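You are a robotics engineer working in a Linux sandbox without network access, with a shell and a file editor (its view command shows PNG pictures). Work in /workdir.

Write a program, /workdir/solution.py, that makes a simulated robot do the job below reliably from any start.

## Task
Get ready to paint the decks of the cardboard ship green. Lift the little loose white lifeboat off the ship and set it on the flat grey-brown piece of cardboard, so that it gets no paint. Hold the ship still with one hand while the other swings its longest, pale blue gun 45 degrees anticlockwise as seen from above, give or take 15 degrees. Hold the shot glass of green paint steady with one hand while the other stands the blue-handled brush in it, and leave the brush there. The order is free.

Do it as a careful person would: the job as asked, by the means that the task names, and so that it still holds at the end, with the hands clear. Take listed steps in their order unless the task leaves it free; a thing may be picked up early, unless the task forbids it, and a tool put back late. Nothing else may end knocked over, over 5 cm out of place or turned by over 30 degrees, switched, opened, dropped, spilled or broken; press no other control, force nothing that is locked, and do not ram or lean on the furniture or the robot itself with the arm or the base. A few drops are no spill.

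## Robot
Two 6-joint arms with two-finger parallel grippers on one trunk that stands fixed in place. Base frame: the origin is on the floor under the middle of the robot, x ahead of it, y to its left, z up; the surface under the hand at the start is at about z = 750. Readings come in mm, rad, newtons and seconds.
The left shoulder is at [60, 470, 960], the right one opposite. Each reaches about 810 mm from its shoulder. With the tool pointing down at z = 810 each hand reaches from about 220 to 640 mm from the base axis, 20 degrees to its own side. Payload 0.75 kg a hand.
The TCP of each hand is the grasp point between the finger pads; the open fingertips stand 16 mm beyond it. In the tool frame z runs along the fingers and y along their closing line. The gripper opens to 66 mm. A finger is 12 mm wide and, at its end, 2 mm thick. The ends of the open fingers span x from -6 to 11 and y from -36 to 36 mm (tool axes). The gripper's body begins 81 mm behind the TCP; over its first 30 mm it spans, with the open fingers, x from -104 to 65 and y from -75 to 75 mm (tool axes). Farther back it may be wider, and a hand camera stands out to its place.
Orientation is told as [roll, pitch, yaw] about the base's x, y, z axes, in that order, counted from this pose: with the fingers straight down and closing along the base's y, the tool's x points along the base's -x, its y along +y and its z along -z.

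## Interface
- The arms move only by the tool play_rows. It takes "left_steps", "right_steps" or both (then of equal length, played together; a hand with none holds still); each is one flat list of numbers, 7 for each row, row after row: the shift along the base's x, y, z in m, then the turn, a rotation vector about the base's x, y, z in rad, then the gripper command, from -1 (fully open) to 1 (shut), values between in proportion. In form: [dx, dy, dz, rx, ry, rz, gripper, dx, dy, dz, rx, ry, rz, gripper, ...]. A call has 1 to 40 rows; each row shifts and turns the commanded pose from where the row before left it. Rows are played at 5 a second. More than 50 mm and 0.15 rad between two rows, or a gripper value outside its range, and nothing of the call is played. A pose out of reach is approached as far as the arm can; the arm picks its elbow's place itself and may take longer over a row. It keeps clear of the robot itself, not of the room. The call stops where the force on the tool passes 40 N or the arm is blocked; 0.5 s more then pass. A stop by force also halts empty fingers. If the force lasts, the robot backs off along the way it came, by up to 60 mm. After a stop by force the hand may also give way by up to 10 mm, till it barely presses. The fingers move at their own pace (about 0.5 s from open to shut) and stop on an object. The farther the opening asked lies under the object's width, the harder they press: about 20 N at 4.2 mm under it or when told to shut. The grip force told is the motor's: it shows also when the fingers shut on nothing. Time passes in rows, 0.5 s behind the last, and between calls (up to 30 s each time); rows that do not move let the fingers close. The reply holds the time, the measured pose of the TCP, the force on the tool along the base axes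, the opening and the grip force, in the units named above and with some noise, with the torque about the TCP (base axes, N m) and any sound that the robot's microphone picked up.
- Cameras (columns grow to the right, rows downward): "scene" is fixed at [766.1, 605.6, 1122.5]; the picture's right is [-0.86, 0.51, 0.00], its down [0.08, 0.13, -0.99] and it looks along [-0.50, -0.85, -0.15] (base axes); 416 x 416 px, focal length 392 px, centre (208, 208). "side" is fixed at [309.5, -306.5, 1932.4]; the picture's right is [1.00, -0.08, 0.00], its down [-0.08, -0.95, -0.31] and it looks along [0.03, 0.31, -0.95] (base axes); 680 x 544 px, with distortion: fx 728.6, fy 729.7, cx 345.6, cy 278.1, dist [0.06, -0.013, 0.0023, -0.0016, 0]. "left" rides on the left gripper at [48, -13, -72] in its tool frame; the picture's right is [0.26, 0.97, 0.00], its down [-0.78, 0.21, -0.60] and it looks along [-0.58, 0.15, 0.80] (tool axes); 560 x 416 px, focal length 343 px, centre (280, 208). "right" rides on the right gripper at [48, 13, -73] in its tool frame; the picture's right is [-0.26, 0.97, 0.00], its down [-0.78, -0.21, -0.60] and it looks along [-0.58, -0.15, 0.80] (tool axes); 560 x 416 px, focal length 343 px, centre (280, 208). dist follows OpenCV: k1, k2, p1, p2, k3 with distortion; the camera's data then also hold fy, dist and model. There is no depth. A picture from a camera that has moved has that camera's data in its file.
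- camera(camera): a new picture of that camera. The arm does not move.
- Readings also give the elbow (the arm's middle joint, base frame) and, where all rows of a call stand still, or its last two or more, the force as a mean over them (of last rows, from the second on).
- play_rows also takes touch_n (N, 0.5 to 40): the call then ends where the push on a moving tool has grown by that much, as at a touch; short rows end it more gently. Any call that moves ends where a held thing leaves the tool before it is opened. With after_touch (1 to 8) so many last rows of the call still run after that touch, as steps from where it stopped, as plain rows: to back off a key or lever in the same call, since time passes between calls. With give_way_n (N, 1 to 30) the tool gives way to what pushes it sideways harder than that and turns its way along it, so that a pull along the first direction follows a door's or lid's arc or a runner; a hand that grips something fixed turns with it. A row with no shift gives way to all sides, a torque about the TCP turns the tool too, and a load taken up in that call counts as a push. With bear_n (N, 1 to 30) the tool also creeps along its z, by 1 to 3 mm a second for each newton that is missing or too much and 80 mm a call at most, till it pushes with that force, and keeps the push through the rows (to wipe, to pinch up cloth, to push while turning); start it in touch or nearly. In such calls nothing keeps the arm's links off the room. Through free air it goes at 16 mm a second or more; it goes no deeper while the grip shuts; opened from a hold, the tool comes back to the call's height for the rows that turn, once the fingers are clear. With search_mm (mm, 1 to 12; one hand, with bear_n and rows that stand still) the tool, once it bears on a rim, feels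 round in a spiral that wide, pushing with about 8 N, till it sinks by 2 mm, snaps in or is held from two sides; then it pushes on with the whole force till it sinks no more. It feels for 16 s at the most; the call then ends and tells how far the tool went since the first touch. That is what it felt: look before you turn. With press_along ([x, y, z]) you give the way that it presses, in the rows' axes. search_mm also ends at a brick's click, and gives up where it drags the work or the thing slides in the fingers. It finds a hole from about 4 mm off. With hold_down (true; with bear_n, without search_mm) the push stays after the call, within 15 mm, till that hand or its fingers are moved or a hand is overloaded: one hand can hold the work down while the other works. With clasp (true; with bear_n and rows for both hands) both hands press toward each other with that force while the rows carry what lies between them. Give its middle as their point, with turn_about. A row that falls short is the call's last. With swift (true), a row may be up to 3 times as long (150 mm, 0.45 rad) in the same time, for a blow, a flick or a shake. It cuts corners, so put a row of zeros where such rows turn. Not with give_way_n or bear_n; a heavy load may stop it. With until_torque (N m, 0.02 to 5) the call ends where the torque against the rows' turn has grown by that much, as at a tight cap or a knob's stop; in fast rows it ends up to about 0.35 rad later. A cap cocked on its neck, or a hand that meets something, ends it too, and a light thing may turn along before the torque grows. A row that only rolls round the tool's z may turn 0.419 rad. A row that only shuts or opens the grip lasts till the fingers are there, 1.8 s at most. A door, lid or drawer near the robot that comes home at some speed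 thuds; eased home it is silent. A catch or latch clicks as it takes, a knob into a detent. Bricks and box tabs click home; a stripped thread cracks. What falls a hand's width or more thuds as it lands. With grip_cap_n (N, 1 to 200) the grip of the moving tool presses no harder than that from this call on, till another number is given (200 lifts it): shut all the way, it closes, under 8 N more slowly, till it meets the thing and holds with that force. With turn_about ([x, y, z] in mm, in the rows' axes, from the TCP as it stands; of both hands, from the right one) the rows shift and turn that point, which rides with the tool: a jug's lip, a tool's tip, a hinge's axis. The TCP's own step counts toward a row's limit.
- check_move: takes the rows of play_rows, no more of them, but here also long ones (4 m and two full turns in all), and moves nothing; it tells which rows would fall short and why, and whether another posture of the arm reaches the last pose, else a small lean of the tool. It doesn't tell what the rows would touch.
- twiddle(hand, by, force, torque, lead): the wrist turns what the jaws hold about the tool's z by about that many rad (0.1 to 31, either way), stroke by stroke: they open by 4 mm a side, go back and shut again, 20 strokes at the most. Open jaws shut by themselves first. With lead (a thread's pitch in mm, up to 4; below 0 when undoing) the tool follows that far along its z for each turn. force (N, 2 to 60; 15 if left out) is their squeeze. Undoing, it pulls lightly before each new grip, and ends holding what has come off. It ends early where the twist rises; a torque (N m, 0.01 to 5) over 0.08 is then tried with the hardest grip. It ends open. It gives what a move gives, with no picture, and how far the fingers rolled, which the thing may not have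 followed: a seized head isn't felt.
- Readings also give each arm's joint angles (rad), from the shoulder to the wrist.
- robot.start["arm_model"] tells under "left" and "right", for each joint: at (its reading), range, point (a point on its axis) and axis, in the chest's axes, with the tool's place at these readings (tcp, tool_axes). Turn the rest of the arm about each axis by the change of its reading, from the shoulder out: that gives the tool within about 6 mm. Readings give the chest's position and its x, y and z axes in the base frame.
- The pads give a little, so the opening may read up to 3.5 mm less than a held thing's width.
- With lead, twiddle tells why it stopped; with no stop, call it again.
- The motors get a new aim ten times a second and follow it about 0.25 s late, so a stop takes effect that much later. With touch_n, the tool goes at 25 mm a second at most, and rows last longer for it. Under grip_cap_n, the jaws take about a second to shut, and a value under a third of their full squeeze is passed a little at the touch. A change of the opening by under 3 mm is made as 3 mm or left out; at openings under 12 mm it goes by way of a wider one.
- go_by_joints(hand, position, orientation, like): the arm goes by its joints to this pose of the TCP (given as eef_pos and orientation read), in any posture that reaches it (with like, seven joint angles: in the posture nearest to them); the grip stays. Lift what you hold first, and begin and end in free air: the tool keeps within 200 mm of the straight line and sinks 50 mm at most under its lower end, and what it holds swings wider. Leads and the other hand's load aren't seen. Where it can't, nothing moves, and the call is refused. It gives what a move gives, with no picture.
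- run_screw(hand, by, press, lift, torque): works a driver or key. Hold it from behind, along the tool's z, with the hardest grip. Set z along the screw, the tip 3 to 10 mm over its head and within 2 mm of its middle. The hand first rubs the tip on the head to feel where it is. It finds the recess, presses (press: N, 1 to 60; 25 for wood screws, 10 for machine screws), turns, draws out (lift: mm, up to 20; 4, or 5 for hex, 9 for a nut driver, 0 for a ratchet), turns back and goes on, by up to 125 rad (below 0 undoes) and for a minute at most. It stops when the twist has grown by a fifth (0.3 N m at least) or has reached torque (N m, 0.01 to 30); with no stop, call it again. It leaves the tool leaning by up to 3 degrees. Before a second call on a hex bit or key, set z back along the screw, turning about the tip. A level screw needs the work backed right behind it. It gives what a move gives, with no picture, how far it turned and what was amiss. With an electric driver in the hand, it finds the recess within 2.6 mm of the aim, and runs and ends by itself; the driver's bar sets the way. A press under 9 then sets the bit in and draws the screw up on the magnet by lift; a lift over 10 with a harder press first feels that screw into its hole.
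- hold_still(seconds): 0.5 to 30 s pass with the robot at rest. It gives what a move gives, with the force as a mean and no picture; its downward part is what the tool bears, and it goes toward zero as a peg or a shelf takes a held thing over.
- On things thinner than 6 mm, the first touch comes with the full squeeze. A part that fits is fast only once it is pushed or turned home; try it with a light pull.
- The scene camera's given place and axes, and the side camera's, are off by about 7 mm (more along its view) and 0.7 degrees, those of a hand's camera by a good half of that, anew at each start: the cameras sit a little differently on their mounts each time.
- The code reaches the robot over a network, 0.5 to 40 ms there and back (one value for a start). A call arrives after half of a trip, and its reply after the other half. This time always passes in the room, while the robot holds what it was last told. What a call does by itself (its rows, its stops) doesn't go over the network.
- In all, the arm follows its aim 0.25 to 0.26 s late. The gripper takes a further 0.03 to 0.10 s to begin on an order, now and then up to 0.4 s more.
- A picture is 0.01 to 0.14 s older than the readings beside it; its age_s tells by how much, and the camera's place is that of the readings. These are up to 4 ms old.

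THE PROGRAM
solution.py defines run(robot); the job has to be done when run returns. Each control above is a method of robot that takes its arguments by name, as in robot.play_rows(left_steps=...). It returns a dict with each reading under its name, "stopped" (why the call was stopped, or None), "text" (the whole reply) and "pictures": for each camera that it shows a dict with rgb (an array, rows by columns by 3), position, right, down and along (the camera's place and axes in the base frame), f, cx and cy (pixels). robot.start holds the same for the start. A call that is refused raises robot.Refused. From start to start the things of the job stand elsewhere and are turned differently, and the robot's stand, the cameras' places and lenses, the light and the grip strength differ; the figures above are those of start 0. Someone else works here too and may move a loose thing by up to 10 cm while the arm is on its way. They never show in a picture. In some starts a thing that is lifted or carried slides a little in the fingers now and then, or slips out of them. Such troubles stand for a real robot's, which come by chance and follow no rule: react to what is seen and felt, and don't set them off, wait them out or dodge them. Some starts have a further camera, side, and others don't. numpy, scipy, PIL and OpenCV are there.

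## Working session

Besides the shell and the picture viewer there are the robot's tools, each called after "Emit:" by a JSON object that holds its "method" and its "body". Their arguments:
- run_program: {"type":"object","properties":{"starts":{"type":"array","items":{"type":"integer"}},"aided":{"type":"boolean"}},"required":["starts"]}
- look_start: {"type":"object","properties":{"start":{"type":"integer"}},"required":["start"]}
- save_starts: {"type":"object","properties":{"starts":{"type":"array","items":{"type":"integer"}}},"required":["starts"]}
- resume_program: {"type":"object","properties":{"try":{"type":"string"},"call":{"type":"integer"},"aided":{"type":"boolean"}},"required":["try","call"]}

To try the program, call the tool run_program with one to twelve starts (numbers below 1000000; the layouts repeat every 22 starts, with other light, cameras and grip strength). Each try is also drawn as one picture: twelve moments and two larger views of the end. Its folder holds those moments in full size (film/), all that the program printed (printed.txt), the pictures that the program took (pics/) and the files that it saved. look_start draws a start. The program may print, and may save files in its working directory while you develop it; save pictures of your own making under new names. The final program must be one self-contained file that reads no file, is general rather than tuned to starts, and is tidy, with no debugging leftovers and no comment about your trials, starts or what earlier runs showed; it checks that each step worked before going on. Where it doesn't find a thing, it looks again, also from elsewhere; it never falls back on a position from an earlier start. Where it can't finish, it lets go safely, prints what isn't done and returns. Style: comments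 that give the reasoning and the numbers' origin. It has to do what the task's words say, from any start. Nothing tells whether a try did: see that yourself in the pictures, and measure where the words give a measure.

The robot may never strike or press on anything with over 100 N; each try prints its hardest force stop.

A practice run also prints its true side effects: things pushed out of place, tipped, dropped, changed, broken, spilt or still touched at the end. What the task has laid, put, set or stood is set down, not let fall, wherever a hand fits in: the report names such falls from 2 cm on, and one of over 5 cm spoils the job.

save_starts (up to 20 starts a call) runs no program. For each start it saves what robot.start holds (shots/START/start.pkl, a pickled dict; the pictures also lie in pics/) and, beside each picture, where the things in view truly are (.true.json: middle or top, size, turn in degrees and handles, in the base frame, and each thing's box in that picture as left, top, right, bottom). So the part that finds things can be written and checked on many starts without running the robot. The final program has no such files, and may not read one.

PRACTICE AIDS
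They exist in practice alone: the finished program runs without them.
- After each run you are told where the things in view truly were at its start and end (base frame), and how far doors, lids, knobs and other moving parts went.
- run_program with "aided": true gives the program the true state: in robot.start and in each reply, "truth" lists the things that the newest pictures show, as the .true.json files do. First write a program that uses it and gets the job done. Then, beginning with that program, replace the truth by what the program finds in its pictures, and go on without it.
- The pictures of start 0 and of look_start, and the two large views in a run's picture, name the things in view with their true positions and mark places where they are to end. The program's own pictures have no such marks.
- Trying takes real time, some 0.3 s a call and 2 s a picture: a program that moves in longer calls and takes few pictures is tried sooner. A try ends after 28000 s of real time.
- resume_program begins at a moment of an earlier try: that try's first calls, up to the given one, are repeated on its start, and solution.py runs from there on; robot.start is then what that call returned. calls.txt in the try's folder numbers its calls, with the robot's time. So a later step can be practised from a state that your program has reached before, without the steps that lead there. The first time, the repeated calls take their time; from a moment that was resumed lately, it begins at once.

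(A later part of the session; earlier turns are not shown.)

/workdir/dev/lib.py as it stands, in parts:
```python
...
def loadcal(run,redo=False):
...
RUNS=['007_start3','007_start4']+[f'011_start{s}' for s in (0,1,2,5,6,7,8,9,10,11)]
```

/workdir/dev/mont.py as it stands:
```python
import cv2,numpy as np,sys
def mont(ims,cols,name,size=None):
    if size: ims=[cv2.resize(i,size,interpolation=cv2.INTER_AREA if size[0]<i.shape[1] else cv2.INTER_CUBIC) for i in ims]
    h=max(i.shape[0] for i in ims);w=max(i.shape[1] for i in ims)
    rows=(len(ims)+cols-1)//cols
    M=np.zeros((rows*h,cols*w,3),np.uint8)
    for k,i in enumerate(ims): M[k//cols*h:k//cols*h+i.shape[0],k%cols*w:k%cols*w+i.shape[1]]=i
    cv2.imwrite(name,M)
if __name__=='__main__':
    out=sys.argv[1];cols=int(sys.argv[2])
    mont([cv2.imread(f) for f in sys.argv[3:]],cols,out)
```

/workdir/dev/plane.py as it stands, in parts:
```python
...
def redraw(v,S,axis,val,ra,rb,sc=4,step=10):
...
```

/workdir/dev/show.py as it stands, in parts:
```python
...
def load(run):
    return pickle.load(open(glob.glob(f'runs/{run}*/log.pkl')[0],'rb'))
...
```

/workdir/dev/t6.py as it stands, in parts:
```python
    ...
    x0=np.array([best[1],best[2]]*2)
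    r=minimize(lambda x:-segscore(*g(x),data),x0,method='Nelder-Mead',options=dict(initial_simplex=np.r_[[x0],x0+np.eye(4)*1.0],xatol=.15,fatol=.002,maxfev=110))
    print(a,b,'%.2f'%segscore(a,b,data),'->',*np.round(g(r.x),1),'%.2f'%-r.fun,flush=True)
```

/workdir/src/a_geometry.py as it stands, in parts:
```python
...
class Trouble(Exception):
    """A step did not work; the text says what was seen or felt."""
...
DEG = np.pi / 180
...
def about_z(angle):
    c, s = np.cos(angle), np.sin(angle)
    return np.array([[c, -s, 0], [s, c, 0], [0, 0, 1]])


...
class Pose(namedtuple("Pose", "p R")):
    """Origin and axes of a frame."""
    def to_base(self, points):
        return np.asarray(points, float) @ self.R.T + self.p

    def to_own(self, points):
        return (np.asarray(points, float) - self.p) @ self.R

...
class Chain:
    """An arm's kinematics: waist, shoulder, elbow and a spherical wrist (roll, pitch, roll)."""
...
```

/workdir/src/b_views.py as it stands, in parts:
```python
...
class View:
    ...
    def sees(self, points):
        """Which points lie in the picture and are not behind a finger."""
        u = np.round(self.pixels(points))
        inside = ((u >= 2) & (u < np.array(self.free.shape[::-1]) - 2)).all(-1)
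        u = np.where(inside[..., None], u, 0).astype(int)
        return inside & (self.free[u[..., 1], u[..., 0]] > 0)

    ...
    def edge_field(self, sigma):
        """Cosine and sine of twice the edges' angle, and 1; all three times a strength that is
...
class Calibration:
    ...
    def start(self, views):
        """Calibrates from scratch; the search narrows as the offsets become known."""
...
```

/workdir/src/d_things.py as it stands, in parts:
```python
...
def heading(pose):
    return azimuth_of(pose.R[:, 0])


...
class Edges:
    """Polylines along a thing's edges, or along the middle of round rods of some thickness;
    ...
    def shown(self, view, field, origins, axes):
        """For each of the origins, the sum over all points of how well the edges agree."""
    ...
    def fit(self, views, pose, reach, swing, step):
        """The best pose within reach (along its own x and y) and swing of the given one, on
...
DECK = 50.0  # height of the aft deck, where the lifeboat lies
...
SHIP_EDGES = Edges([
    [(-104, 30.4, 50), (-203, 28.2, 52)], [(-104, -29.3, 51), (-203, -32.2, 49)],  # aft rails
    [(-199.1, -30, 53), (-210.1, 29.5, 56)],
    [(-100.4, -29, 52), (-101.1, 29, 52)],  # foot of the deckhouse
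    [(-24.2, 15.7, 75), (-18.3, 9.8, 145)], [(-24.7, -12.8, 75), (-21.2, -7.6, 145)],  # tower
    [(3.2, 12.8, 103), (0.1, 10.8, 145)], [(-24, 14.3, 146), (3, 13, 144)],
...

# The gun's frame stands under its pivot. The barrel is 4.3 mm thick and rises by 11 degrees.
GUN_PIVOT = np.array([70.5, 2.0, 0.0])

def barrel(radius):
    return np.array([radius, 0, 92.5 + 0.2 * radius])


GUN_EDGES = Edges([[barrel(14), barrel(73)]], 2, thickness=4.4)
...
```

```bash
cd /workdir && cat dev/lib.py dev/e4.py dev/t7.py dev/t5.py
```

```text
import os; os.environ['OMP_NUM_THREADS']='1'
import glob,pickle,sys
sys.path.insert(0,'/workdir/dev')
from mont import mont
import __main__
for f in sorted(glob.glob('/workdir/src/*.py')):
    exec(compile(open(f).read(),f,'exec'),globals())
np.set_printoptions(precision=2,suppress=True,linewidth=200)
def loadcal(run,redo=False):
    d=f'/workdir/runs/{run}'
    D=pickle.load(open(d+'/log.pkl','rb'))
    cal=Calibration({h:Chain(D['start'],h) for h in ('right','left')})
    V=[]
    for e in D['log']:
        v=View(e['hand'],e['pic'],e['joints'],e['gap']); v.tag=e['tag']; v.truth=e.get('truth'); V.append(v)
    if os.path.exists(d+'/cal.pkl') and not redo:
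        c=pickle.load(open(d+'/cal.pkl','rb'))
        cal.errors,cal.table,cal.wood=c['errors'],c['table'],c['wood']; cal.mounts={h:Pose(*m) for h,m in c['mounts'].items()}
        for v,s in zip(V,c['slack']): v.slack=s; v.wood=cal.wood[v.hand]; v.mask_fingers(cal.mount(v.hand)); cal.place(v)
    else:
        cal.start([v for v in V if v.tag=='s'])
        for v in V:
            if v.tag!='s': cal.add(v)
        for v in V: cal.place(v)
        pickle.dump(dict(wood=cal.wood,errors=cal.errors,table=cal.table,mounts={h:tuple(m) for h,m in cal.mounts.items()},slack=[v.slack for v in V]),open(d+'/cal.pkl','wb'))
    return cal,V,D
def bgr(v): return v.rgb[:,:,::-1].copy()
RUNS=['007_start3','007_start4']+[f'011_start{s}' for s in (0,1,2,5,6,7,8,9,10,11)]
import pickle,time
def run(robot):
    np.set_printoptions(precision=2,suppress=True,linewidth=200)
    cal=Calibration({h:Chain(robot.start,h) for h in ('right','left')})
    A={h:Arm(robot,h,cal) for h in cal.chains}
    T={t['name']:t for t in robot.start['truth']}; print(list(T))
    views=[];log=[]
    def look(a,tag):
        v=a.picture(); log.append(dict(tag=tag,hand=v.hand,pic=dict(rgb=v.rgb,f=v.focal,cx=280.,cy=208.,position=v.told.p,right=v.told.R[:,0],down=v.told.R[:,1],along=v.told.R[:,2]),joints=v.joints,gap=v.gap)); return v
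    def swing(a,pose): a.go(a.swing_postures(a.joints,a.posture(pose)))
    def park(a): swing(a,Pose(np.array([300,-480*a.chain.signs[0],1090.]),aim(0,0)))
    SURVEY=[((290,-230,1030),70,-12,0),((330,-190,1010),50,5,-40),((400,-260,1020),100,12,10),((330,-50,1015),5,10,20),((260,-90,1040),60,-15,50),((350,-340,1050),20,-8,-20)]
    try:
        park(A['left'])
        for h,a in A.items():
            s=a.chain.signs[0]
            for (x,y,z),az,ti,ro in SURVEY:
                swing(a,Pose(np.array([x,y*s+(0 if s>0 else -20),z*1.]),aim(s*az*DEG,ti*DEG,s*ro*DEG))); views.append(look(a,'s'))
            park(a)
        t=time.process_time();cal.start(views);print('cal',time.process_time()-t,len(cal.links),cal.table)
        def rep():
            for h in A: print(h,cal.errors[h][:6]/DEG,cal.errors[h][6:9],cal.errors[h][9:]/DEG,cal.uncertainty(h,A[h].joints).round(2))
        rep()
        boat=np.array(T['lifeboat']['centre']);piv=boat+[22,224,36]
        def view(a,target,az,tilt,roll,d,tag):
            R=aim(az*DEG,tilt*DEG,roll*DEG); P=pose_with(np.array([-0.25*d,0,d]),np.array(target,float),R)
            if a.chain.ease(a.chain.solve(P))<0: print('no ik',tag); return
            swing(a,P); m0=a.pose.p-P.p;m=0; v=look(a,tag); mount=cal.mount(a.hand); tool=a.pose; pred=tool.to_base(mount.p); cal.add(v)
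            print(tag,'first miss',m0,'then',a.pose.p-P.p,round(m,2),'pred err',v.camera.p-pred,'slack',v.slack[:3],v in cal.views)
        Rr,L=A['right'],A['left']
        view(Rr,boat,70,20,0,160,'b')
        view(Rr,boat,90,30,0,60,'d')
        view(Rr,boat+[5,90,40],75,42,0,150,'e')
        park(Rr)
        view(L,piv,-45,35,0,150,'k')
        park(L)
        rep()
    finally:
        st={k:v for k,v in robot.start.items() if k!='pictures'}
        pickle.dump(dict(log=log,start=st),open('log.pkl','wb'))
from t5 import *
ims=[]
for r in RUNS[int(sys.argv[1])::2]:
    cal,V,D=loadcal(r); P=Pose(*pickle.load(open(f'/workdir/runs/{r}/ship.pkl','rb')))
    S=[v for v in V if v.tag=='s']; W={v.tag:v for v in V}
    P,f=SHIP_EDGES.fit(S,P,(3,3),1*DEG,1.5); pickle.dump(tuple(P),open(f'/workdir/runs/{r}/ship.pkl','wb'))
    o=[]
    for t in ('k',):
        Q,g=SHIP_EDGES.fit([W[x] for x in t],P,(6,6),3*DEG,2); o.append(f'{t} {g:.2f} {P.to_own(Q.p)[:2]} {(heading(Q)-heading(P))/DEG:.1f}')
        if t=='k': K=Q
    G=Pose(K.to_base(GUN_PIVOT),K.R); G2,g=GUN_EDGES.fit([W['k']],G,(0,0),80*DEG,2)
    G3,g3=GUN_EDGES.fit(S+[W['k']],Pose(P.to_base(GUN_PIVOT),P.R),(0,3),5*DEG,1)
    t=time.time();B,b=BOAT_EDGES.fit([W['d']],Pose(P.to_base([-152,0,DECK]),P.R),(36,24),np.pi,2);t=time.time()-t
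    B2,b2=BOAT_EDGES.fit([W['b']],Pose(P.to_base([-152,0,DECK]),P.R),(36,24),np.pi,2)
    print(r,'gun %.1f %.2f'%((heading(G2)-heading(K))/DEG,g),P.to_own(G3.p),'%.1f %.2f'%((heading(G3)-heading(P))/DEG,g3),'boat d',P.to_own(B.p),'%.1f %.2f'%(heading(B)/DEG,b),'b',P.to_own(B2.p),'%.1f %.2f'%(heading(B2)/DEG,b2),round(t,1))
    if len(ims)<6: ims+=[draw(W['k'],[(SHIP_EDGES,K),(GUN_EDGES,G2)]),draw(W['d'],[(SHIP_EDGES,P),(BOAT_EDGES,B)])]
if sys.argv[1]=='0': mont(ims,3,'/workdir/view/a.png')
from lib import *
import time
def draw(v,items):
    im=bgr(v)
    for E,P in items:
        for u in v.pixels(P.to_base(E.points)):
            if abs(u).max()<2000: cv2.circle(im,(int(u[0]*16),int(u[1]*16)),12,(255,0,255),-1,cv2.LINE_AA,4)
    return im[::-1,::-1].copy()
if __name__=='__main__':
 out={}
 for r in RUNS[int(sys.argv[1])::2]:
    cal,V,D=loadcal(r); T={t['name']:t for t in D['start']['truth']}; S=[v for v in V if v.tag=='s']
    c=np.array([430,-60,cal.table]); reach=(290,340); t=time.time()
    ship,f0=SHIP_COLOURS.spot(S,c,reach,np.arange(0,360,4)*DEG,4); t1=time.time()
    ship2,f1=SHIP_EDGES.fit(S,ship,(9,9),4*DEG,3); t2=time.time()
    panel,f2=PANEL_COLOURS.spot(S,c,reach,np.arange(0,180,5)*DEG,3)
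    brush,f3=BRUSH_COLOURS.spot(S,c,reach,np.arange(0,360,2)*DEG,2); t3=time.time()
    brush2,f4=BRUSH_EDGES.fit(S,brush,(0,4),2*DEG,1)
    glass,f5=GLASS_COLOURS.spot(S,c,reach,[0],2)
    glass2,f6=GLASS_EDGES.fit(S,glass,(8,8),0,1)
    print(r,'fits',np.array([f0,f1,f2,f3,f4,f5,f6]),'t',np.diff([t,t1,t2,t3,time.time()]))
    print('    ',*[f"{n[-5:]} {P.p[:2]-T[n]['centre'][:2]} {wrap(heading(P)-T[n]['yaw']*DEG)/DEG:.1f}" for n,P in [('cardboard ship',ship),('cardboard ship',ship2),('cardboard test panel',panel),('flat paint brush',brush),('flat paint brush',brush2),('shot glass of paint',glass),('shot glass of paint',glass2)]])
    pickle.dump(tuple(ship2),open(f'/workdir/runs/{r}/ship.pkl','wb'))
```

```bash
cd /workdir && cat dev/t8.py dev/mont.py dev/plane.py; cat shots/0/pics/*side.true.json | head -120; ls runs/011_start0 runs/011_start0/*; cat runs/011_start0/printed.txt
```

```text
from t5 import *
ims=[]
for r in RUNS:
    cal,V,D=loadcal(r); P=Pose(*pickle.load(open(f'/workdir/runs/{r}/ship.pkl','rb')));W={v.tag:v for v in V}
    v=W['d']; u=v.pixels(P.to_base([-140,0,55])).astype(int); sl=np.s_[max(0,u[1]-65):u[1]+65,u[0]-65:u[0]+65]
    f=v.edge_field(.5); m=np.clip(np.hypot(f[...,0],f[...,1])*255,0,255).astype(np.uint8)
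    ims+=[bgr(v)[sl][::-1,::-1],cv2.cvtColor(m[sl][::-1,::-1],cv2.COLOR_GRAY2BGR)]
mont([cv2.resize(i,None,fx=2,fy=2) for i in ims],6,'/workdir/view/a.png')
import cv2,numpy as np,sys
def mont(ims,cols,name,size=None):
    if size: ims=[cv2.resize(i,size,interpolation=cv2.INTER_AREA if size[0]<i.shape[1] else cv2.INTER_CUBIC) for i in ims]
    h=max(i.shape[0] for i in ims);w=max(i.shape[1] for i in ims)
    rows=(len(ims)+cols-1)//cols
    M=np.zeros((rows*h,cols*w,3),np.uint8)
    for k,i in enumerate(ims): M[k//cols*h:k//cols*h+i.shape[0],k%cols*w:k%cols*w+i.shape[1]]=i
    cv2.imwrite(name,M)
if __name__=='__main__':
    out=sys.argv[1];cols=int(sys.argv[2])
    mont([cv2.imread(f) for f in sys.argv[3:]],cols,out)
from lib import *
def shipframe(D):
    T={t['name']:t for t in D['start']['truth']}
    c=T['cardboard ship']['centre']; return Pose(np.array([c[0],c[1],750.]),about_z(84*DEG))
def redraw(v,S,axis,val,ra,rb,sc=4,step=10):
    # axis: 0 u const (shows -v,z) ; 1 v const (shows -u,z); 2 z const (shows -u, -v)
    a=np.arange(ra[0],ra[1],1/sc)[::-1]; b=np.arange(rb[0],rb[1],1/sc)
    if axis<2: b=b[::-1]
    A,B=np.meshgrid(a,b); C=np.full_like(A,val)
    P=np.dstack({0:(C,A,B),1:(A,C,B),2:(A,B,C)}[axis])
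    u=v.pixels(S.to_base(P)).astype(np.float32)
    im=cv2.remap(bgr(v),u[...,0],u[...,1],cv2.INTER_CUBIC)
    im=np.clip(255*(im/255.)**0.7,0,255).astype(np.uint8)
    ov=im.copy()
    for t in range(int(np.ceil(ra[0]/step))*step,ra[1],step):
        x=int(np.argmin(abs(a-t))); cv2.line(ov,(x,0),(x,len(b)),(255,0,255),1)
    for t in range(int(np.ceil(rb[0]/step))*step,rb[1],step):
        y=int(np.argmin(abs(b-t))); cv2.line(ov,(0,y),(len(a),y),(255,0,255),1)
    im=cv2.addWeighted(im,.75,ov,.25,0)
    for t in range(int(np.ceil(ra[0]/step))*step,ra[1],step):
        if t%(2*step)==0: cv2.putText(im,str(t),(int(np.argmin(abs(a-t)))-10,len(b)-4),0,.4,(0,255,255),1)
    for t in range(int(np.ceil(rb[0]/step))*step,rb[1],step):
        if t%(2*step)==0: cv2.putText(im,str(t),(2,int(np.argmin(abs(b-t)))+4),0,.4,(0,255,255),1)
    cv2.putText(im,f'{v.tag} {"uvz"[axis]}={val} cam{np.round(S.to_own(v.camera.p))}',(35,14),0,.5,(0,0,255),1)
    return im
{"time_s": 0.0, "things": [{"name": "lifeboat", "centre": [570.0, -118.0, 806.0], "size": [46.0, 16.0, 10.0], "yaw": -90.0, "tilt": 1, "foot_top_z": [800.0, 811.0], "box": [495, 365, 508, 395]}, {"name": "cardboard test panel", "centre": [235.0, 43.0, 751.0], "size": [150.0, 90.0, 2.0], "yaw": -88.0, "tilt": 0, "foot_top_z": [750.0, 752.0], "box": [251, 261, 312, 353]}, {"name": "cardboard ship", "centre": [585.0, 34.0, 843.0], "size": [422.0, 140.0, 186.0], "yaw": -96.0, "tilt": 0, "foot_top_z": [750.0, 936.0], "box": [447, 165, 536, 419]}, {"name": "gun turret", "centre": [593.0, 121.0, 849.0], "handles": [[596.0, 152.0, 854.0]], "moves": "turns", "axis": [0.0, 0.0, 1.0], "pivot": [592.0, 106.0, 842.0], "now": 0.0, "shut_open": [0.0, 70.0], "box": [493, 189, 504, 241]}, {"name": "shot glass of paint", "centre": [416.0, 53.0,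 775.0], "size": [43.0, 42.0, 50.0], "yaw": -105.0, "tilt": 0, "foot_top_z": [750.0, 800.0], "box": [377, 272, 403, 302]}, {"name": "flat paint brush", "centre": [459.0, -113.0, 754.0], "size": [253.0, 11.0, 8.0], "yaw": 83.0, "tilt": 0, "foot_top_z": [749.0, 758.0], "box": [423, 312, 430, 472]}, {"name": "dryer switch", "centre": [565.0, -716.0, 800.0], "handles": [[565.0, -716.0, 801.0]], "moves": "slides", "axis": [1.0, 0.0, 0.07], "now": -0.0, "shut_open": [0.0, 22.0]}, {"name": "red flag", "centre": [584.0, 12.0, 938.0], "size": [14.0, 3.0, 43.0], "yaw": -96.0, "tilt": 0, "foot_top_z": [916.0, 959.0], "box": [515, 264, 520, 275]}, {"name": "red paint pot cap", "centre": [560.0, -515.0, 798.0], "size": [43.0, 43.0, 11.0], "yaw": -90.0, "tilt": 0, "foot_top_z": [792.0, 803.0]}, {"name": "round paint brush", "centre": [465.0, -496.0, 753.0], "size": [188.0, 6.0, 6.0], "yaw": 88.0, "tilt": 0, "foot_top_z": [750.0, 756.0]}, {"name": "hair dryer", "centre": [586.0, -673.0, 778.0], "size": [173.0, 190.0, 70.0], "yaw": -90.0, "tilt": 8, "foot_top_z": [726.0, 829.0]}, {"name": "red paint pot", "centre": [560.0, -515.0, 775.0], "size": [44.0, 44.0, 50.0], "yaw": -90.0, "tilt": 0, "foot_top_z": [750.0, 800.0]}]}runs/011_start0/cal.pkl
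runs/011_start0/calls.txt
runs/011_start0/film.png
runs/011_start0/log.pkl
runs/011_start0/printed.txt
runs/011_start0/ship.pkl
runs/011_start0/solution.py

runs/011_start0:
cal.pkl
calls.txt
film
film.png
log.pkl
pics
printed.txt
ship.pkl
solution.py

runs/011_start0/film:
00_0s.png
01_7s.png
02_22s.png
03_28s.png
04_34s.png
05_48s.png
06_54s.png
07_65s.png
08_78s.png
09_84s.png
10_97s.png
11_97s.png

runs/011_start0/pics:
000_left.json
000_left.png
000_right.json
000_right.png
000_scene.json
000_scene.png
000_side.json
000_side.png
005_right.json
005_right.png
008_right.json
008_right.png
012_right.json
012_right.png
016_right.json
016_right.png
020_right.json
020_right.png
024_right.json
024_right.png
029_left.json
029_left.png
032_left.json
032_left.png
036_left.json
036_left.png
040_left.json
040_left.png
044_left.json
044_left.png
048_left.json
048_left.png
053_right.json
053_right.png
056_right.json
056_right.png
060_right.json
060_right.png
065_left.json
065_left.png
['lifeboat', 'cardboard test panel', 'cardboard ship', 'gun turret', 'shot glass of paint', 'flat paint brush', 'dryer switch', 'red flag', 'red paint pot cap', 'round paint brush', 'hair dryer', 'red paint pot']
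cal 6.373951175 54 750.8643891281149
right [ 1.05  0.33 -0.32 -0.01 -0.39  2.69] [-0.   -0.04  0.02] [-0.13 -0.02  0.03] 1.0
left [-1.2  -0.59  0.5   0.55  3.66 -4.65] [-0.03 -0.1  -0.08] [-0.04 -0.08  0.05] 1.01
b first miss [ -3.51  -6.6  -15.88] then [ -3.6   -6.64 -15.57] 0 pred err [-0.34  0.06  0.93] slack [0.13 0.04 0.66] True
d first miss [-0.58 -0.47 -2.82] then [-0.25 -0.72 -2.33] 0 pred err [ 0.11 -0.41  0.93] slack [ 0.01 -0.18  0.54] True
e first miss [3.33 3.38 1.96] then [2.82 3.32 1.88] 0 pred err [ 0.13 -0.12  0.27] slack [ 0.2  -0.06  0.33] True
k first miss [-13.21  -2.09 -13.16] then [-12.89  -2.69 -13.76] 0 pred err [0. 0. 0.] slack [0. 0. 0.] False
right [ 1.    0.17 -0.11  0.06 -0.46  2.7 ] [-0.21 -0.    0.03] [-0.09  0.02  0.03] 0.67
left [-1.16 -0.57  0.5   0.55  3.65 -4.66] [-0.03 -0.11 -0.08] [-0.04 -0.08  0.05] 0.93
```

View /workdir/start0/pics/000_side.png

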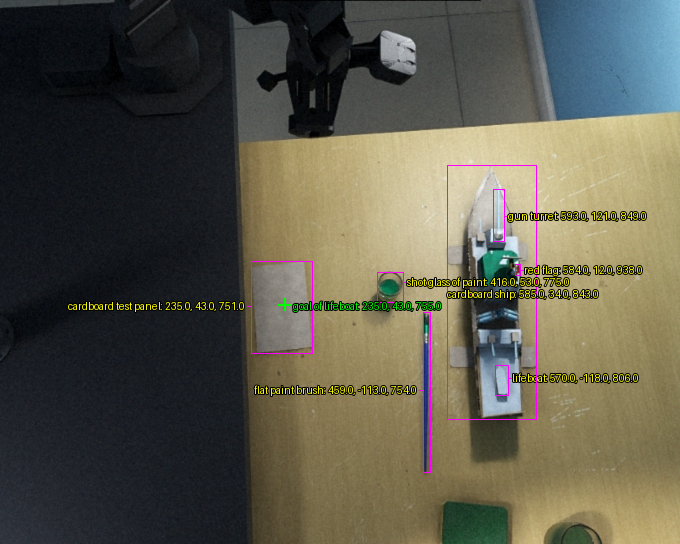

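View /workdir/start0/pics/000_scene.png

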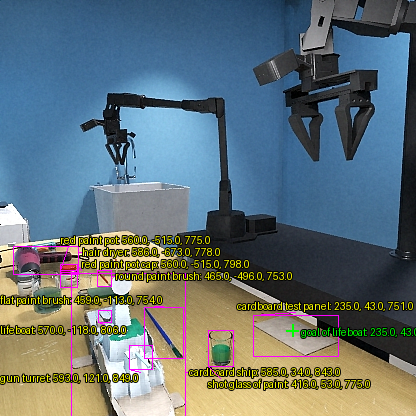

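```bash
cd /workdir/dev && cat > t9.py <<'E'
from t5 import *
from scipy.optimize import minimize
data=[]
for r in RUNS:
    cal,V,D=loadcal(r); P=Pose(*pickle.load(open(f'/workdir/runs/{r}/ship.pkl','rb')))
    for v in V:
        if v.sees(P.to_base([[90,0,96],[140,0,106]])).all():
            Q,g=SHIP_EDGES.fit([v],P,(2,2),1*DEG,1)
            if g<0.45: Q=P
            d=np.linalg.norm(P.to_base([110,0,100])-v.camera.p)
            if d<420: data.append((v,Q,v.edge_field(0.8),d))
print(len(data),[ (x[0].hand[0]+x[0].tag,int(x[3])) for x in data[:20]])
def cost(x):
    v0,z0,sl,ang,th=x; tot=0
    E=Edges([[(14,0,z0+sl*14),(73,0,z0+sl*73)]],2,thickness=th)
    for v,Q,f,d in data:
        tot+=E.shown(v,f,Q.to_base([70.5,v0,0])[None,None],Q.R@about_z(ang*DEG))[0]/len(E.points)
    return -tot/len(data)
for x0 in ([2,92.5,.2,0,4.4],[-2,92.5,.2,0,4.4],[0,94,.2,0,4.4],[0,90,.2,0,4.4]):
    s=np.array(x0)+np.r_[np.zeros((1,5)),np.diag([1,1,.02,1,.4])]
    r=minimize(cost,x0,method='Nelder-Mead',options=dict(initial_simplex=s,xatol=.02,fatol=1e-4)); print(cost(x0),r.x,r.x[2]*100,r.fun)
E
python t9.py
```

```text
66 [('ls', 406), ('ls', 392), ('rd', 400), ('re', 413), ('rg', 360), ('lj', 284), ('lk', 210), ('lo', 194), ('rs', 413), ('ls', 348), ('ls', 313), ('rc', 419), ('rd', 383), ('re', 399), ('rg', 345), ('lj', 285), ('lk', 211), ('lo', 201), ('ls', 389), ('rd', 399)]
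-0.5910102305300629 [ 4.68 97.04  0.17 -0.98 -0.01] 16.55938574900976 -0.7542706141558648
-0.654255151482391 [ 4.63 96.94  0.17 -0.95 -0.06] 16.76026630293031 -0.7542014377423455
-0.6816545363030804 [ 4.62 97.05  0.17 -0.92 -0.01] 16.511585859320867 -0.7542525905809115
-0.5454788718406505 [ 4.67 97.02  0.17 -0.97 -0.01] 16.589484808237415 -0.7542598804578446
```

```bash
cd /workdir/dev && cat > t10.py <<'E'
from t5 import *
from plane import redraw
ims=[]
for r in ['007_start3','007_start4']:
    cal,V,D=loadcal(r); P=Pose(*pickle.load(open(f'/workdir/runs/{r}/ship.pkl','rb')))
    print([(v.tag,np.round(P.to_own(v.camera.p))) for v in V if v.tag!='s'])
    for v in V:
        if v.tag in 'jko':
            Q,g=SHIP_EDGES.fit([v],P,(2,2),1*DEG,1); print(v.tag,g,P.to_own(Q.p),(heading(Q)-heading(P))/DEG)
            ims.append(redraw(v,P,2,100,(50,170),(-25,25),4))
mont(ims,3,'/workdir/view/a.png')
E
python t10.py
```

```text
[('a', array([-271.,  114.,  309.])), ('b', array([-327.,   61.,  215.])), ('c', array([-321.,    7.,  167.])), ('d', array([-289.,    8.,  134.])), ('e', array([-286.,   57.,  203.])), ('f', array([-107.,  197.,  213.])), ('g', array([-90., 227., 295.])), ('j', array([170., 163., 325.])), ('k', array([173., 165., 216.])), ('o', array([256.,  68., 209.]))]
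j 0.7248334442736825 [-0.25 -0.    0.  ] 0.0
k 0.7329278979488789 [0.  0.5 0. ] -0.12898308719053378
o 0.4701469680160612 [-1.25  0.    0.  ] 0.0
[('a', array([-261.,   96.,  302.])), ('b', array([-313.,   47.,  211.])), ('c', array([-305.,   -8.,  160.])), ('d', array([-271.,   -8.,  137.])), ('e', array([-274.,   46.,  200.])), ('f', array([-102.,  180.,  214.])), ('g', array([-83., 210., 295.])), ('j', array([182., 151., 331.])), ('k', array([183., 152., 228.])), ('l', array([-10., 183., 257.])), ('o', array([267.,  59., 211.]))]
j 0.6849987578052441 [-0.75 -0.    0.  ] -0.7738985231431518
k 0.5506705622985929 [-0.5  0.5  0. ] -0.5159323487620969
o 0.4505083295934296 [-1.75 -0.25  0.  ] -0.5159323487620969
```

View /workdir/view/a.png

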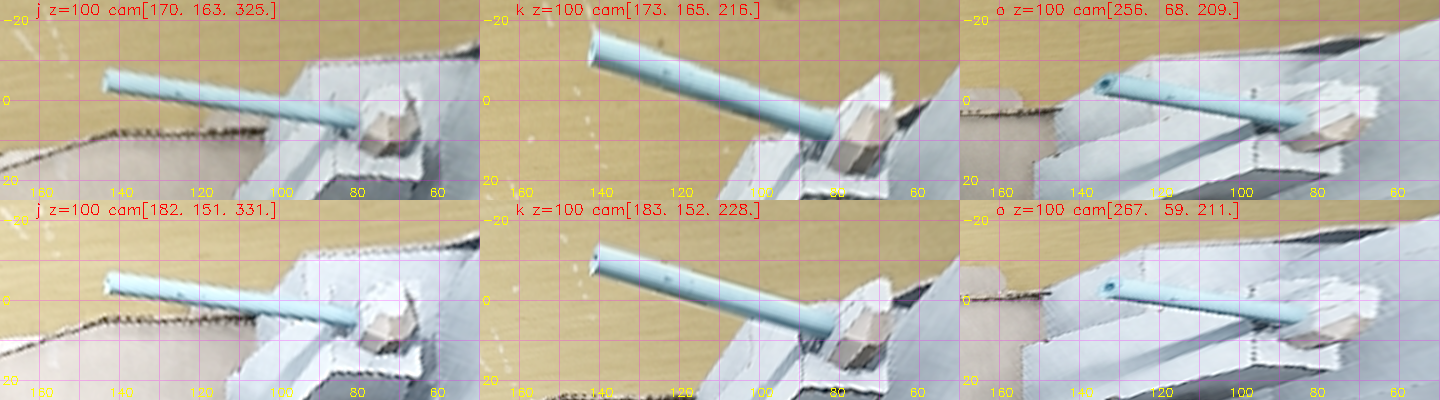

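```bash
cd /workdir && sed -i 's/GUN_PIVOT = np.array(\[70.5, 2.0, 0.0\])/GUN_PIVOT = np.array([70.5, 3.8, 0.0])/; s/92.5 + 0.2 \* radius/95.3 + 0.208 * radius/; s/rises by 11 degrees/rises by 12 degrees/' src/d_things.py && cd dev && cat > t11.py <<'E'
from t5 import *
for r in RUNS:
    cal,V,D=loadcal(r); P=Pose(*pickle.load(open(f'/workdir/runs/{r}/ship.pkl','rb')))
    o=[]
    for v in V:
        if v.tag in 'jko':
            K,g=SHIP_EDGES.fit([v],P,(4,4),2*DEG,2)
            G=Pose(K.to_base(GUN_PIVOT),K.R); G2,g=GUN_EDGES.fit([v],G,(0,0),80*DEG,2)
            G3,g3=GUN_EDGES.fit([v],G2,(0,3),5*DEG,1)
            o.append('%s %.1f %.2f | %s %.1f %.2f'%(v.tag,(heading(G2)-heading(K))/DEG,g,K.to_own(G3.p)[:2],(heading(G3)-heading(K))/DEG,g3))
    print(r,*o)
E
python t11.py
```

```text
007_start3 j -1.2 0.84 | [70.49  3.55] -0.6 0.84 k -0.9 0.96 | [70.48  3.05] 0.0 0.97 o -0.3 0.59 | [70.49  2.8 ] 0.9 0.62
007_start4 j 0.6 0.76 | [70.54  1.3 ] 2.5 0.78 k 4.3 0.94 | [70.47  4.05] 4.0 0.94 o 0.9 0.49 | [70.46  6.3 ] 1.8 0.59
011_start0 k -0.9 0.95 | [70.48  2.8 ] 0.3 0.96
011_start1 k -0.3 0.95 | [70.49  3.3 ] 0.3 0.96
011_start2 k -0.3 0.96 | [70.49  3.3 ] 0.3 0.96
011_start5 k -0.6 0.96 | [70.49  2.8 ] 0.6 0.96
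011_start6 k -0.6 0.96 | [70.49  2.8 ] 0.3 0.96
011_start7 k 0.3 0.96 | [70.5   4.05] 0.0 0.96
011_start8 k -0.6 0.96 | [70.48  3.55] -0.3 0.96
011_start9 k -0.6 0.94 | [70.5 -0.2] 3.1 0.94
011_start10 k 0.3 0.95 | [70.5  3.3] 0.6 0.95
011_start11 k 0.0 0.97 | [70.5   4.05] -0.3 0.97
```

```bash
cd /workdir && sed -i 's/GUN_PIVOT = np.array(\[70.5, 3.8, 0.0\])/GUN_PIVOT = np.array([70.5, 3.4, 0.0])/' src/d_things.py && cd dev && cat > t10.py <<'E'
from t5 import *
from plane import redraw
ims=[]
r='007_start4'
cal,V,D=loadcal(r); P=Pose(*pickle.load(open(f'/workdir/runs/{r}/ship.pkl','rb'))); W={v.tag:v for v in V}
ims.append(redraw(W['f'],P,1,0,(-190,50),(20,220),3))
ims.append(redraw(W['l'],P,1,0,(-190,50),(20,220),3))
ims.append(redraw(W['d'],P,2,75,(-190,50),(-45,45),3))
ims.append(redraw(W['a'],P,2,75,(-190,50),(-45,45),3))
M=np.vstack([np.hstack(ims[:2]),np.hstack(ims[2:])]); cv2.imwrite('/workdir/view/a.png',M)
import json,glob
S={}
for f in glob.glob('/workdir/shots/*/pics/*.true.json'):
    for t in json.load(open(f))['things']:
        if 'foot_top_z' in t: S.setdefault(t['name'],[]).append(t['centre'][:2]+[t['foot_top_z'][1]]+t['size'])
for n,a in S.items(): a=np.array(a); print(n,a.min(0)[:3],a.max(0)[:3],a[0,3:])
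E
python t10.py
```

```text
lifeboat [ 520. -218.  811.] [ 570. -118.  811.] [46. 16. 10.]
cardboard test panel [ 228. -221.  752.] [296.  78. 752.] [150.  90.   2.]
cardboard ship [535. -66. 936.] [585.  34. 936.] [422. 140. 186.]
shot glass of paint [330. -27. 800.] [447. 161. 800.] [43. 42. 50.]
flat paint brush [ 327. -274.  758.] [463. -10. 758.] [253.  11.   8.]
red flag [534. -88. 959.] [584.  12. 959.] [14.  3. 43.]
red paint pot cap [ 510. -565.  803.] [ 560. -515.  803.] [43. 43. 11.]
round paint brush [ 415. -546.  756.] [ 465. -496.  756.] [188.   6.   6.]
hair dryer [ 536. -723.  829.] [ 586. -673.  829.] [173. 190.  70.]
empty shot glass [ 490. -475.  800.] [ 540. -425.  800.] [43. 42. 50.]
red paint pot [ 510. -565.  800.] [ 560. -515.  800.] [44. 44. 50.]
grey paint pot cap [ 620. -550.  803.] [ 620. -500.  803.] [43. 43. 11.]
hot glue gun [ 517. -920.  781.] [ 517. -920.  781.] [140. 133.  31.]
grey paint pot [ 620. -550.  800.] [ 620. -550.  800.] [44. 44. 50.]
```

View /workdir/view/a.png

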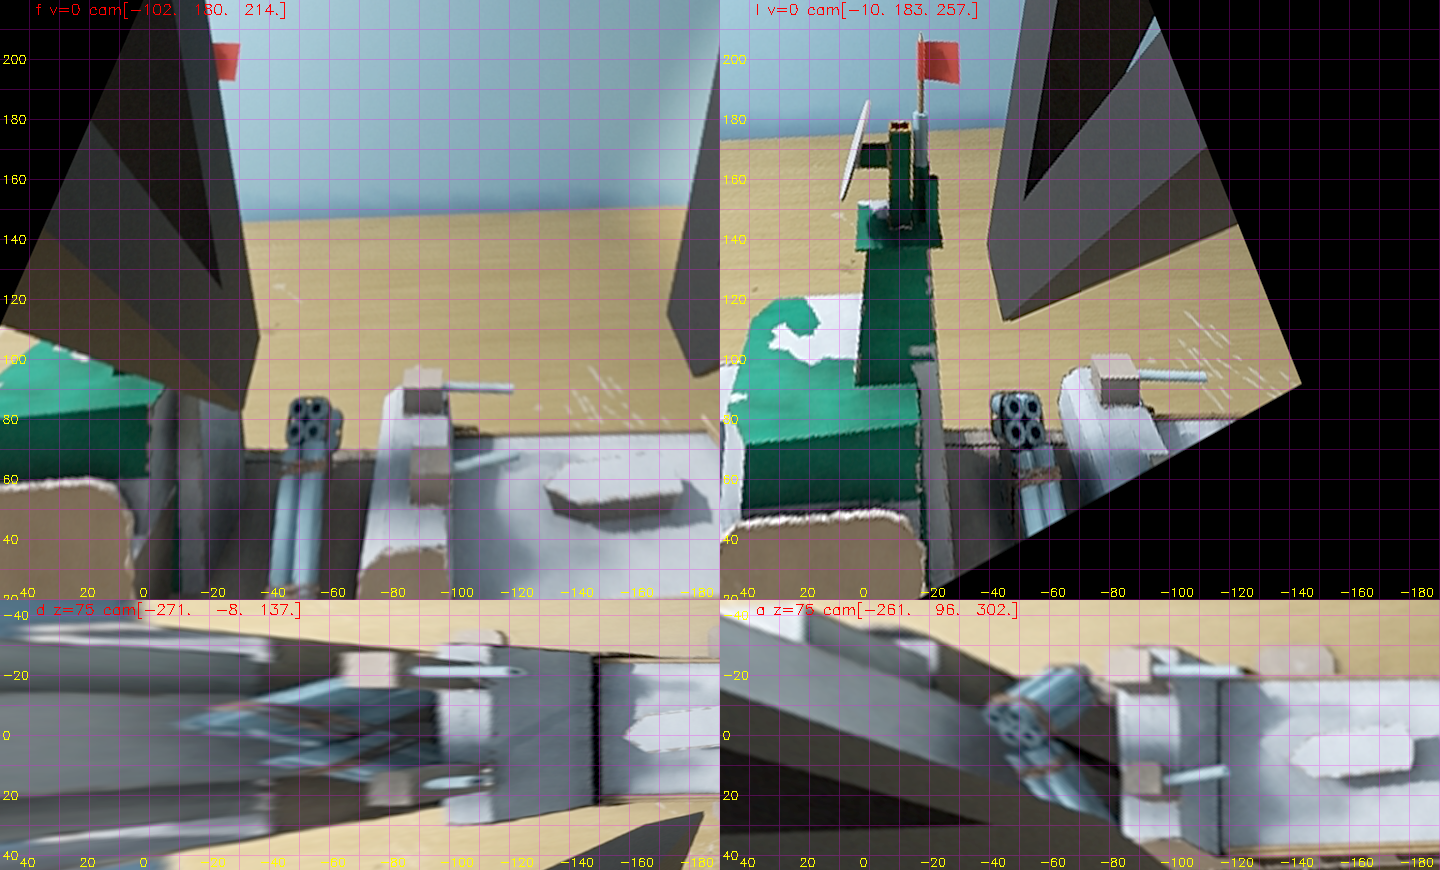

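```bash
cd /workdir && git init -q 2>/dev/null; mv src/d_things.py src/c_things.py && mv src/c_arm.py src/e_arm.py && cat > src/d_room.py <<'E'


# --------------------------------------------------------------------------------------
# Keeping clear: the things are boxes (x, y and z from and to, in their own frames) and the
# arms are spheres (x, y, z, radius).
# --------------------------------------------------------------------------------------

BOXES = {
    "table": [(-2000, 2000, -2000, 2000, -500, 0)],
    "stand": [(-500, 168, -900, 900, 0, 86)],  # the plate that the arms stand on
    "ship": [(-212, 211, -33, 35, 0, DECK), (-124, -88, -71, 71, 0, 5), (52, 88, -71, 71, 0, 5),
             (-101, 100, -34, 36, 0, 88), (-18, 45, -29, 33, 0, 105),  # deckhouses, bridge
             (-122, -100, -23, -17, 73, 83), (-122, -100, 11, 18, 73, 83),  # small aft guns
             (-26, 4, -12, 14, 0, 143), (-31, 10, -15, 17, 143, 210),  # tower, mast and flag
             (-700, -300, -250, 150, 0, 90)],  # the jar, pots and sponge astern
    "gun": [(-10, 76, -4, 4, 92, 114)],
    "glass": [(-22, 22, -15, 15, 0, 50), (-15, 15, -22, 22, 0, 50)],
    "brush": [(-127, 126, -5, 5, 0, 8)],
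}


def hand_spheres(gap):
    """The gripper in its tool frame, from its told size and from pictures. The radii hold a
    margin that grows from nothing at the fingertips to about 6 mm at the body."""
    finger = np.array([(-0.4, 1, 15, 1), (8, 1, 15, 1), (-1, 2, 4, 4.5), (7, 3, 4, 5), (-5, 4, -14, 8),
                       (8, 7, -14, 9), (0, 8, -35, 20), (0, 8, -60, 25)]) + [0, gap / 2, 0, 0]
    body = [(0, y, -92, 33) for y in (-52, -18, 18, 52)]  # the fingers' rail
    body += [(57, 0, -92, 30), (-55, 0, -118, 28), (-92, 0, -125, 38)]  # cameras and bracket
    body += [(0, 0, z, 46) for z in (-130, -165, -200)]  # motor and wrist
    return np.r_[finger, finger * [1, -1, 1, 1], body]


def rod(a, b, radius, count):
    return np.c_[np.linspace(a, b, count), np.full(count, radius)]


def moved(spheres, pose):
    return np.c_[pose.to_base(spheres[:, :3]), spheres[:, 3]]


def gap_between(these, those):
    return (np.linalg.norm(these[:, None, :3] - those[:, :3], axis=2) - these[:, 3:] - those[:, 3]).min()


class Room(dict):
    """The pose of each thing by name, as it was last seen."""

    def clearance(self, spheres, without=()):
        least = np.inf
        for name, pose in self.items():
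            if name in BOXES and name not in without:
                boxes, own = np.array(BOXES[name]), pose.to_own(spheres[:, :3])[:, None]
                outside = np.maximum(boxes[:, 0::2] - own, own - boxes[:, 1::2])
                distance = np.linalg.norm(np.maximum(outside, 0), axis=2) + np.minimum(outside.max(2), 0)
                least = min(least, (distance.min(1) - spheres[:, 3]).min())
        return least


def best_of(options, leeway, what):
    """The first option that has leeway (mm) to spare; else the one that lacks least, as long
    as the margins in the spheres cover that."""
    best, most = None, -5
    for option in options:
        spare = leeway(option)
        if spare >= 0:
            return option
        if spare > most:
            best, most = option, spare
    if best is None:
        raise Trouble(f"there is no room {what}")
    return best
E
cat > dev/lay.py <<'E'
from lib import *
import json
def layout(s):
    st=pickle.load(open(f'/workdir/shots/{s}/start.pkl','rb')); T={}
    for f in glob.glob(f'/workdir/shots/{s}/pics/*.true.json'):
        for t in json.load(open(f))['things']: T[t['name']]=t
    return st,T
if __name__=='__main__':
    for s in range(22):
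        st,T=layout(s)
        print(s,*[f"{n[-6:]} {T[n]['centre'][:2]} {T[n]['yaw']}" if n in T else '-' for n in ('cardboard ship','cardboard test panel','shot glass of paint','flat paint brush')], np.round(st['left_eef_pos']),np.round(st['right_eef_pos']))
    print(Chain(st,'right').limits/DEG, Chain(st,'right').shoulder, Chain(st,'right').crank/DEG)
E
cd dev && python lay.py
```

```text
0 d ship [585.0, 34.0] -96.0  panel [235.0, 43.0] -88.0  paint [416.0, 53.0] -105.0  brush [459.0, -113.0] 83.0 [ 306.  178. 1117.] [ 342. -702. 1090.]
1 d ship [585.0, -16.0] -96.0  panel [295.0, -187.0] -91.0  paint [409.0, 24.0] -75.0  brush [429.0, -181.0] 87.0 [ 281.   73. 1075.] [ 307. -177. 1077.]
2 d ship [585.0, 34.0] -96.0  panel [256.0, 12.0] 101.0  paint [391.0, 107.0] 154.0  brush [327.0, -146.0] 3.0 [ 298.  192. 1134.] [ 277.  -87. 1076.]
3 d ship [585.0, -66.0] -96.0  panel [239.0, -58.0] -139.0  paint [425.0, 103.0] 3.0  brush [408.0, -245.0] 73.0 [ 276.   90. 1076.] [ 312. -168. 1121.]
4 d ship [535.0, 34.0] -96.0  panel [243.0, 2.0] -168.0  paint [383.0, 68.0] -61.0  brush [387.0, -131.0] -81.0 [ 307.  176. 1078.] [ 275.  -93. 1076.]
5 d ship [535.0, 34.0] -96.0  panel [270.0, -147.0] -169.0  paint [336.0, 113.0] -11.0  brush [409.0, -113.0] 83.0 [ 272.  102. 1116.] [ 272.  -99. 1076.]
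6 d ship [535.0, -16.0] -96.0  panel [233.0, -1.0] -168.0  paint [357.0, 138.0] -162.0  brush [409.0, -163.0] 83.0 [ 308.  175. 1076.] [ 264. -121. 1077.]
7 d ship [535.0, -16.0] -96.0  panel [229.0, -161.0] 0.0  paint [330.0, -27.0] 86.0  brush [342.0, -274.0] -3.0 [ 273.   98. 1076.] [ 314. -164. 1077.]
8 d ship [585.0, -16.0] -96.0  panel [280.0, -97.0] -38.0  paint [402.0, 108.0] 14.0  brush [425.0, -131.0] -95.0 [ 276.   89. 1076.] [ 314. -164. 1108.]
9 d ship [585.0, 34.0] -96.0  panel [228.0, 25.0] 53.0  paint [369.0, 161.0] 179.0  brush [408.0, -10.0] 80.0 [ 348.  233. 1077.] [ 284.  -59. 1075.]
10 d ship [585.0, -16.0] -96.0  panel [296.0, -85.0] -31.0  paint [436.0, 150.0] -173.0  brush [459.0, -163.0] 83.0 [ 274.   94. 1076.] [ 259. -650. 1120.]
11 d ship [535.0, -16.0] -96.0  panel [264.0, -170.0] 32.0  paint [370.0, 14.0] -143.0  brush [410.0, -163.0] 83.0 [ 274.   95. 1077.] [ 315. -162. 1077.]
12 d ship [585.0, 34.0] -96.0  panel [269.0, -11.0] -137.0  paint [447.0, 119.0] -80.0  brush [397.0, -104.0] 85.0 [ 264.  122. 1077.] [ 346. -695. 1063.]
13 d ship [535.0, -16.0] -96.0  panel [243.0, 45.0] 110.0  paint [362.0, 30.0] -172.0  brush [388.0, -180.0] 102.0 [ 318.  156. 1077.] [ 262. -125. 1076.]
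14 d ship [535.0, -16.0] -96.0  panel [292.0, -221.0] 12.0  paint [401.0, 63.0] -28.0  brush [410.0, -163.0] 83.0 [ 277.   88. 1076.] [ 313. -166. 1077.]
15 d ship [585.0, 34.0] -96.0  panel [273.0, -124.0] -81.0  paint [375.0, 48.0] 33.0  brush [463.0, -129.0] 91.0 [ 314.  165. 1077.] [ 276.  -91. 1111.]
16 d ship [535.0, 34.0] -96.0  panel [255.0, -182.0] -40.0  paint [402.0, 130.0] -58.0  brush [383.0, -61.0] 89.0 [ 268.  112. 1077.] [ 276.  -88. 1110.]
17 d ship [585.0, 34.0] -96.0  panel [258.0, 78.0] 65.0  paint [398.0, 113.0] -75.0  brush [444.0, -147.0] 76.0 [ 315.  163. 1076.] [ 277.  -86. 1076.]
18 d ship [535.0, -16.0] -96.0  panel [279.0, -201.0] 27.0  paint [352.0, 37.0] -4.0  brush [410.0, -163.0] 83.0 [ 276.   92. 1076.] [ 316. -161. 1076.]
19 d ship [535.0, 34.0] -96.0  panel [228.0, 76.0] -20.0  paint [393.0, 155.0] -23.0  brush [409.0, -113.0] 83.0 [ 306.  178. 1077.] [ 358. -681. 1064.]
20 d ship [535.0, -16.0] -96.0  panel [282.0, 43.0] -41.0  paint [396.0, 84.0] -161.0  brush [409.0, -163.0] 83.0 [ 263.  123. 1077.] [ 330. -715. 1062.]
21 d ship [585.0, 34.0] -96.0  panel [259.0, -48.0] -15.0  paint [336.0, 94.0] 99.0  brush [338.0, -172.0] 7.0 [ 315.  162. 1077.] [ 338. -706. 1086.]
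[[-175.  175.]
 [-104.   70.]
 [   2.  178.]
 [-175.  175.]
 [-105.  126.]
 [-175.  175.]] [  60. -470.  960.] 11.235079164648624
```

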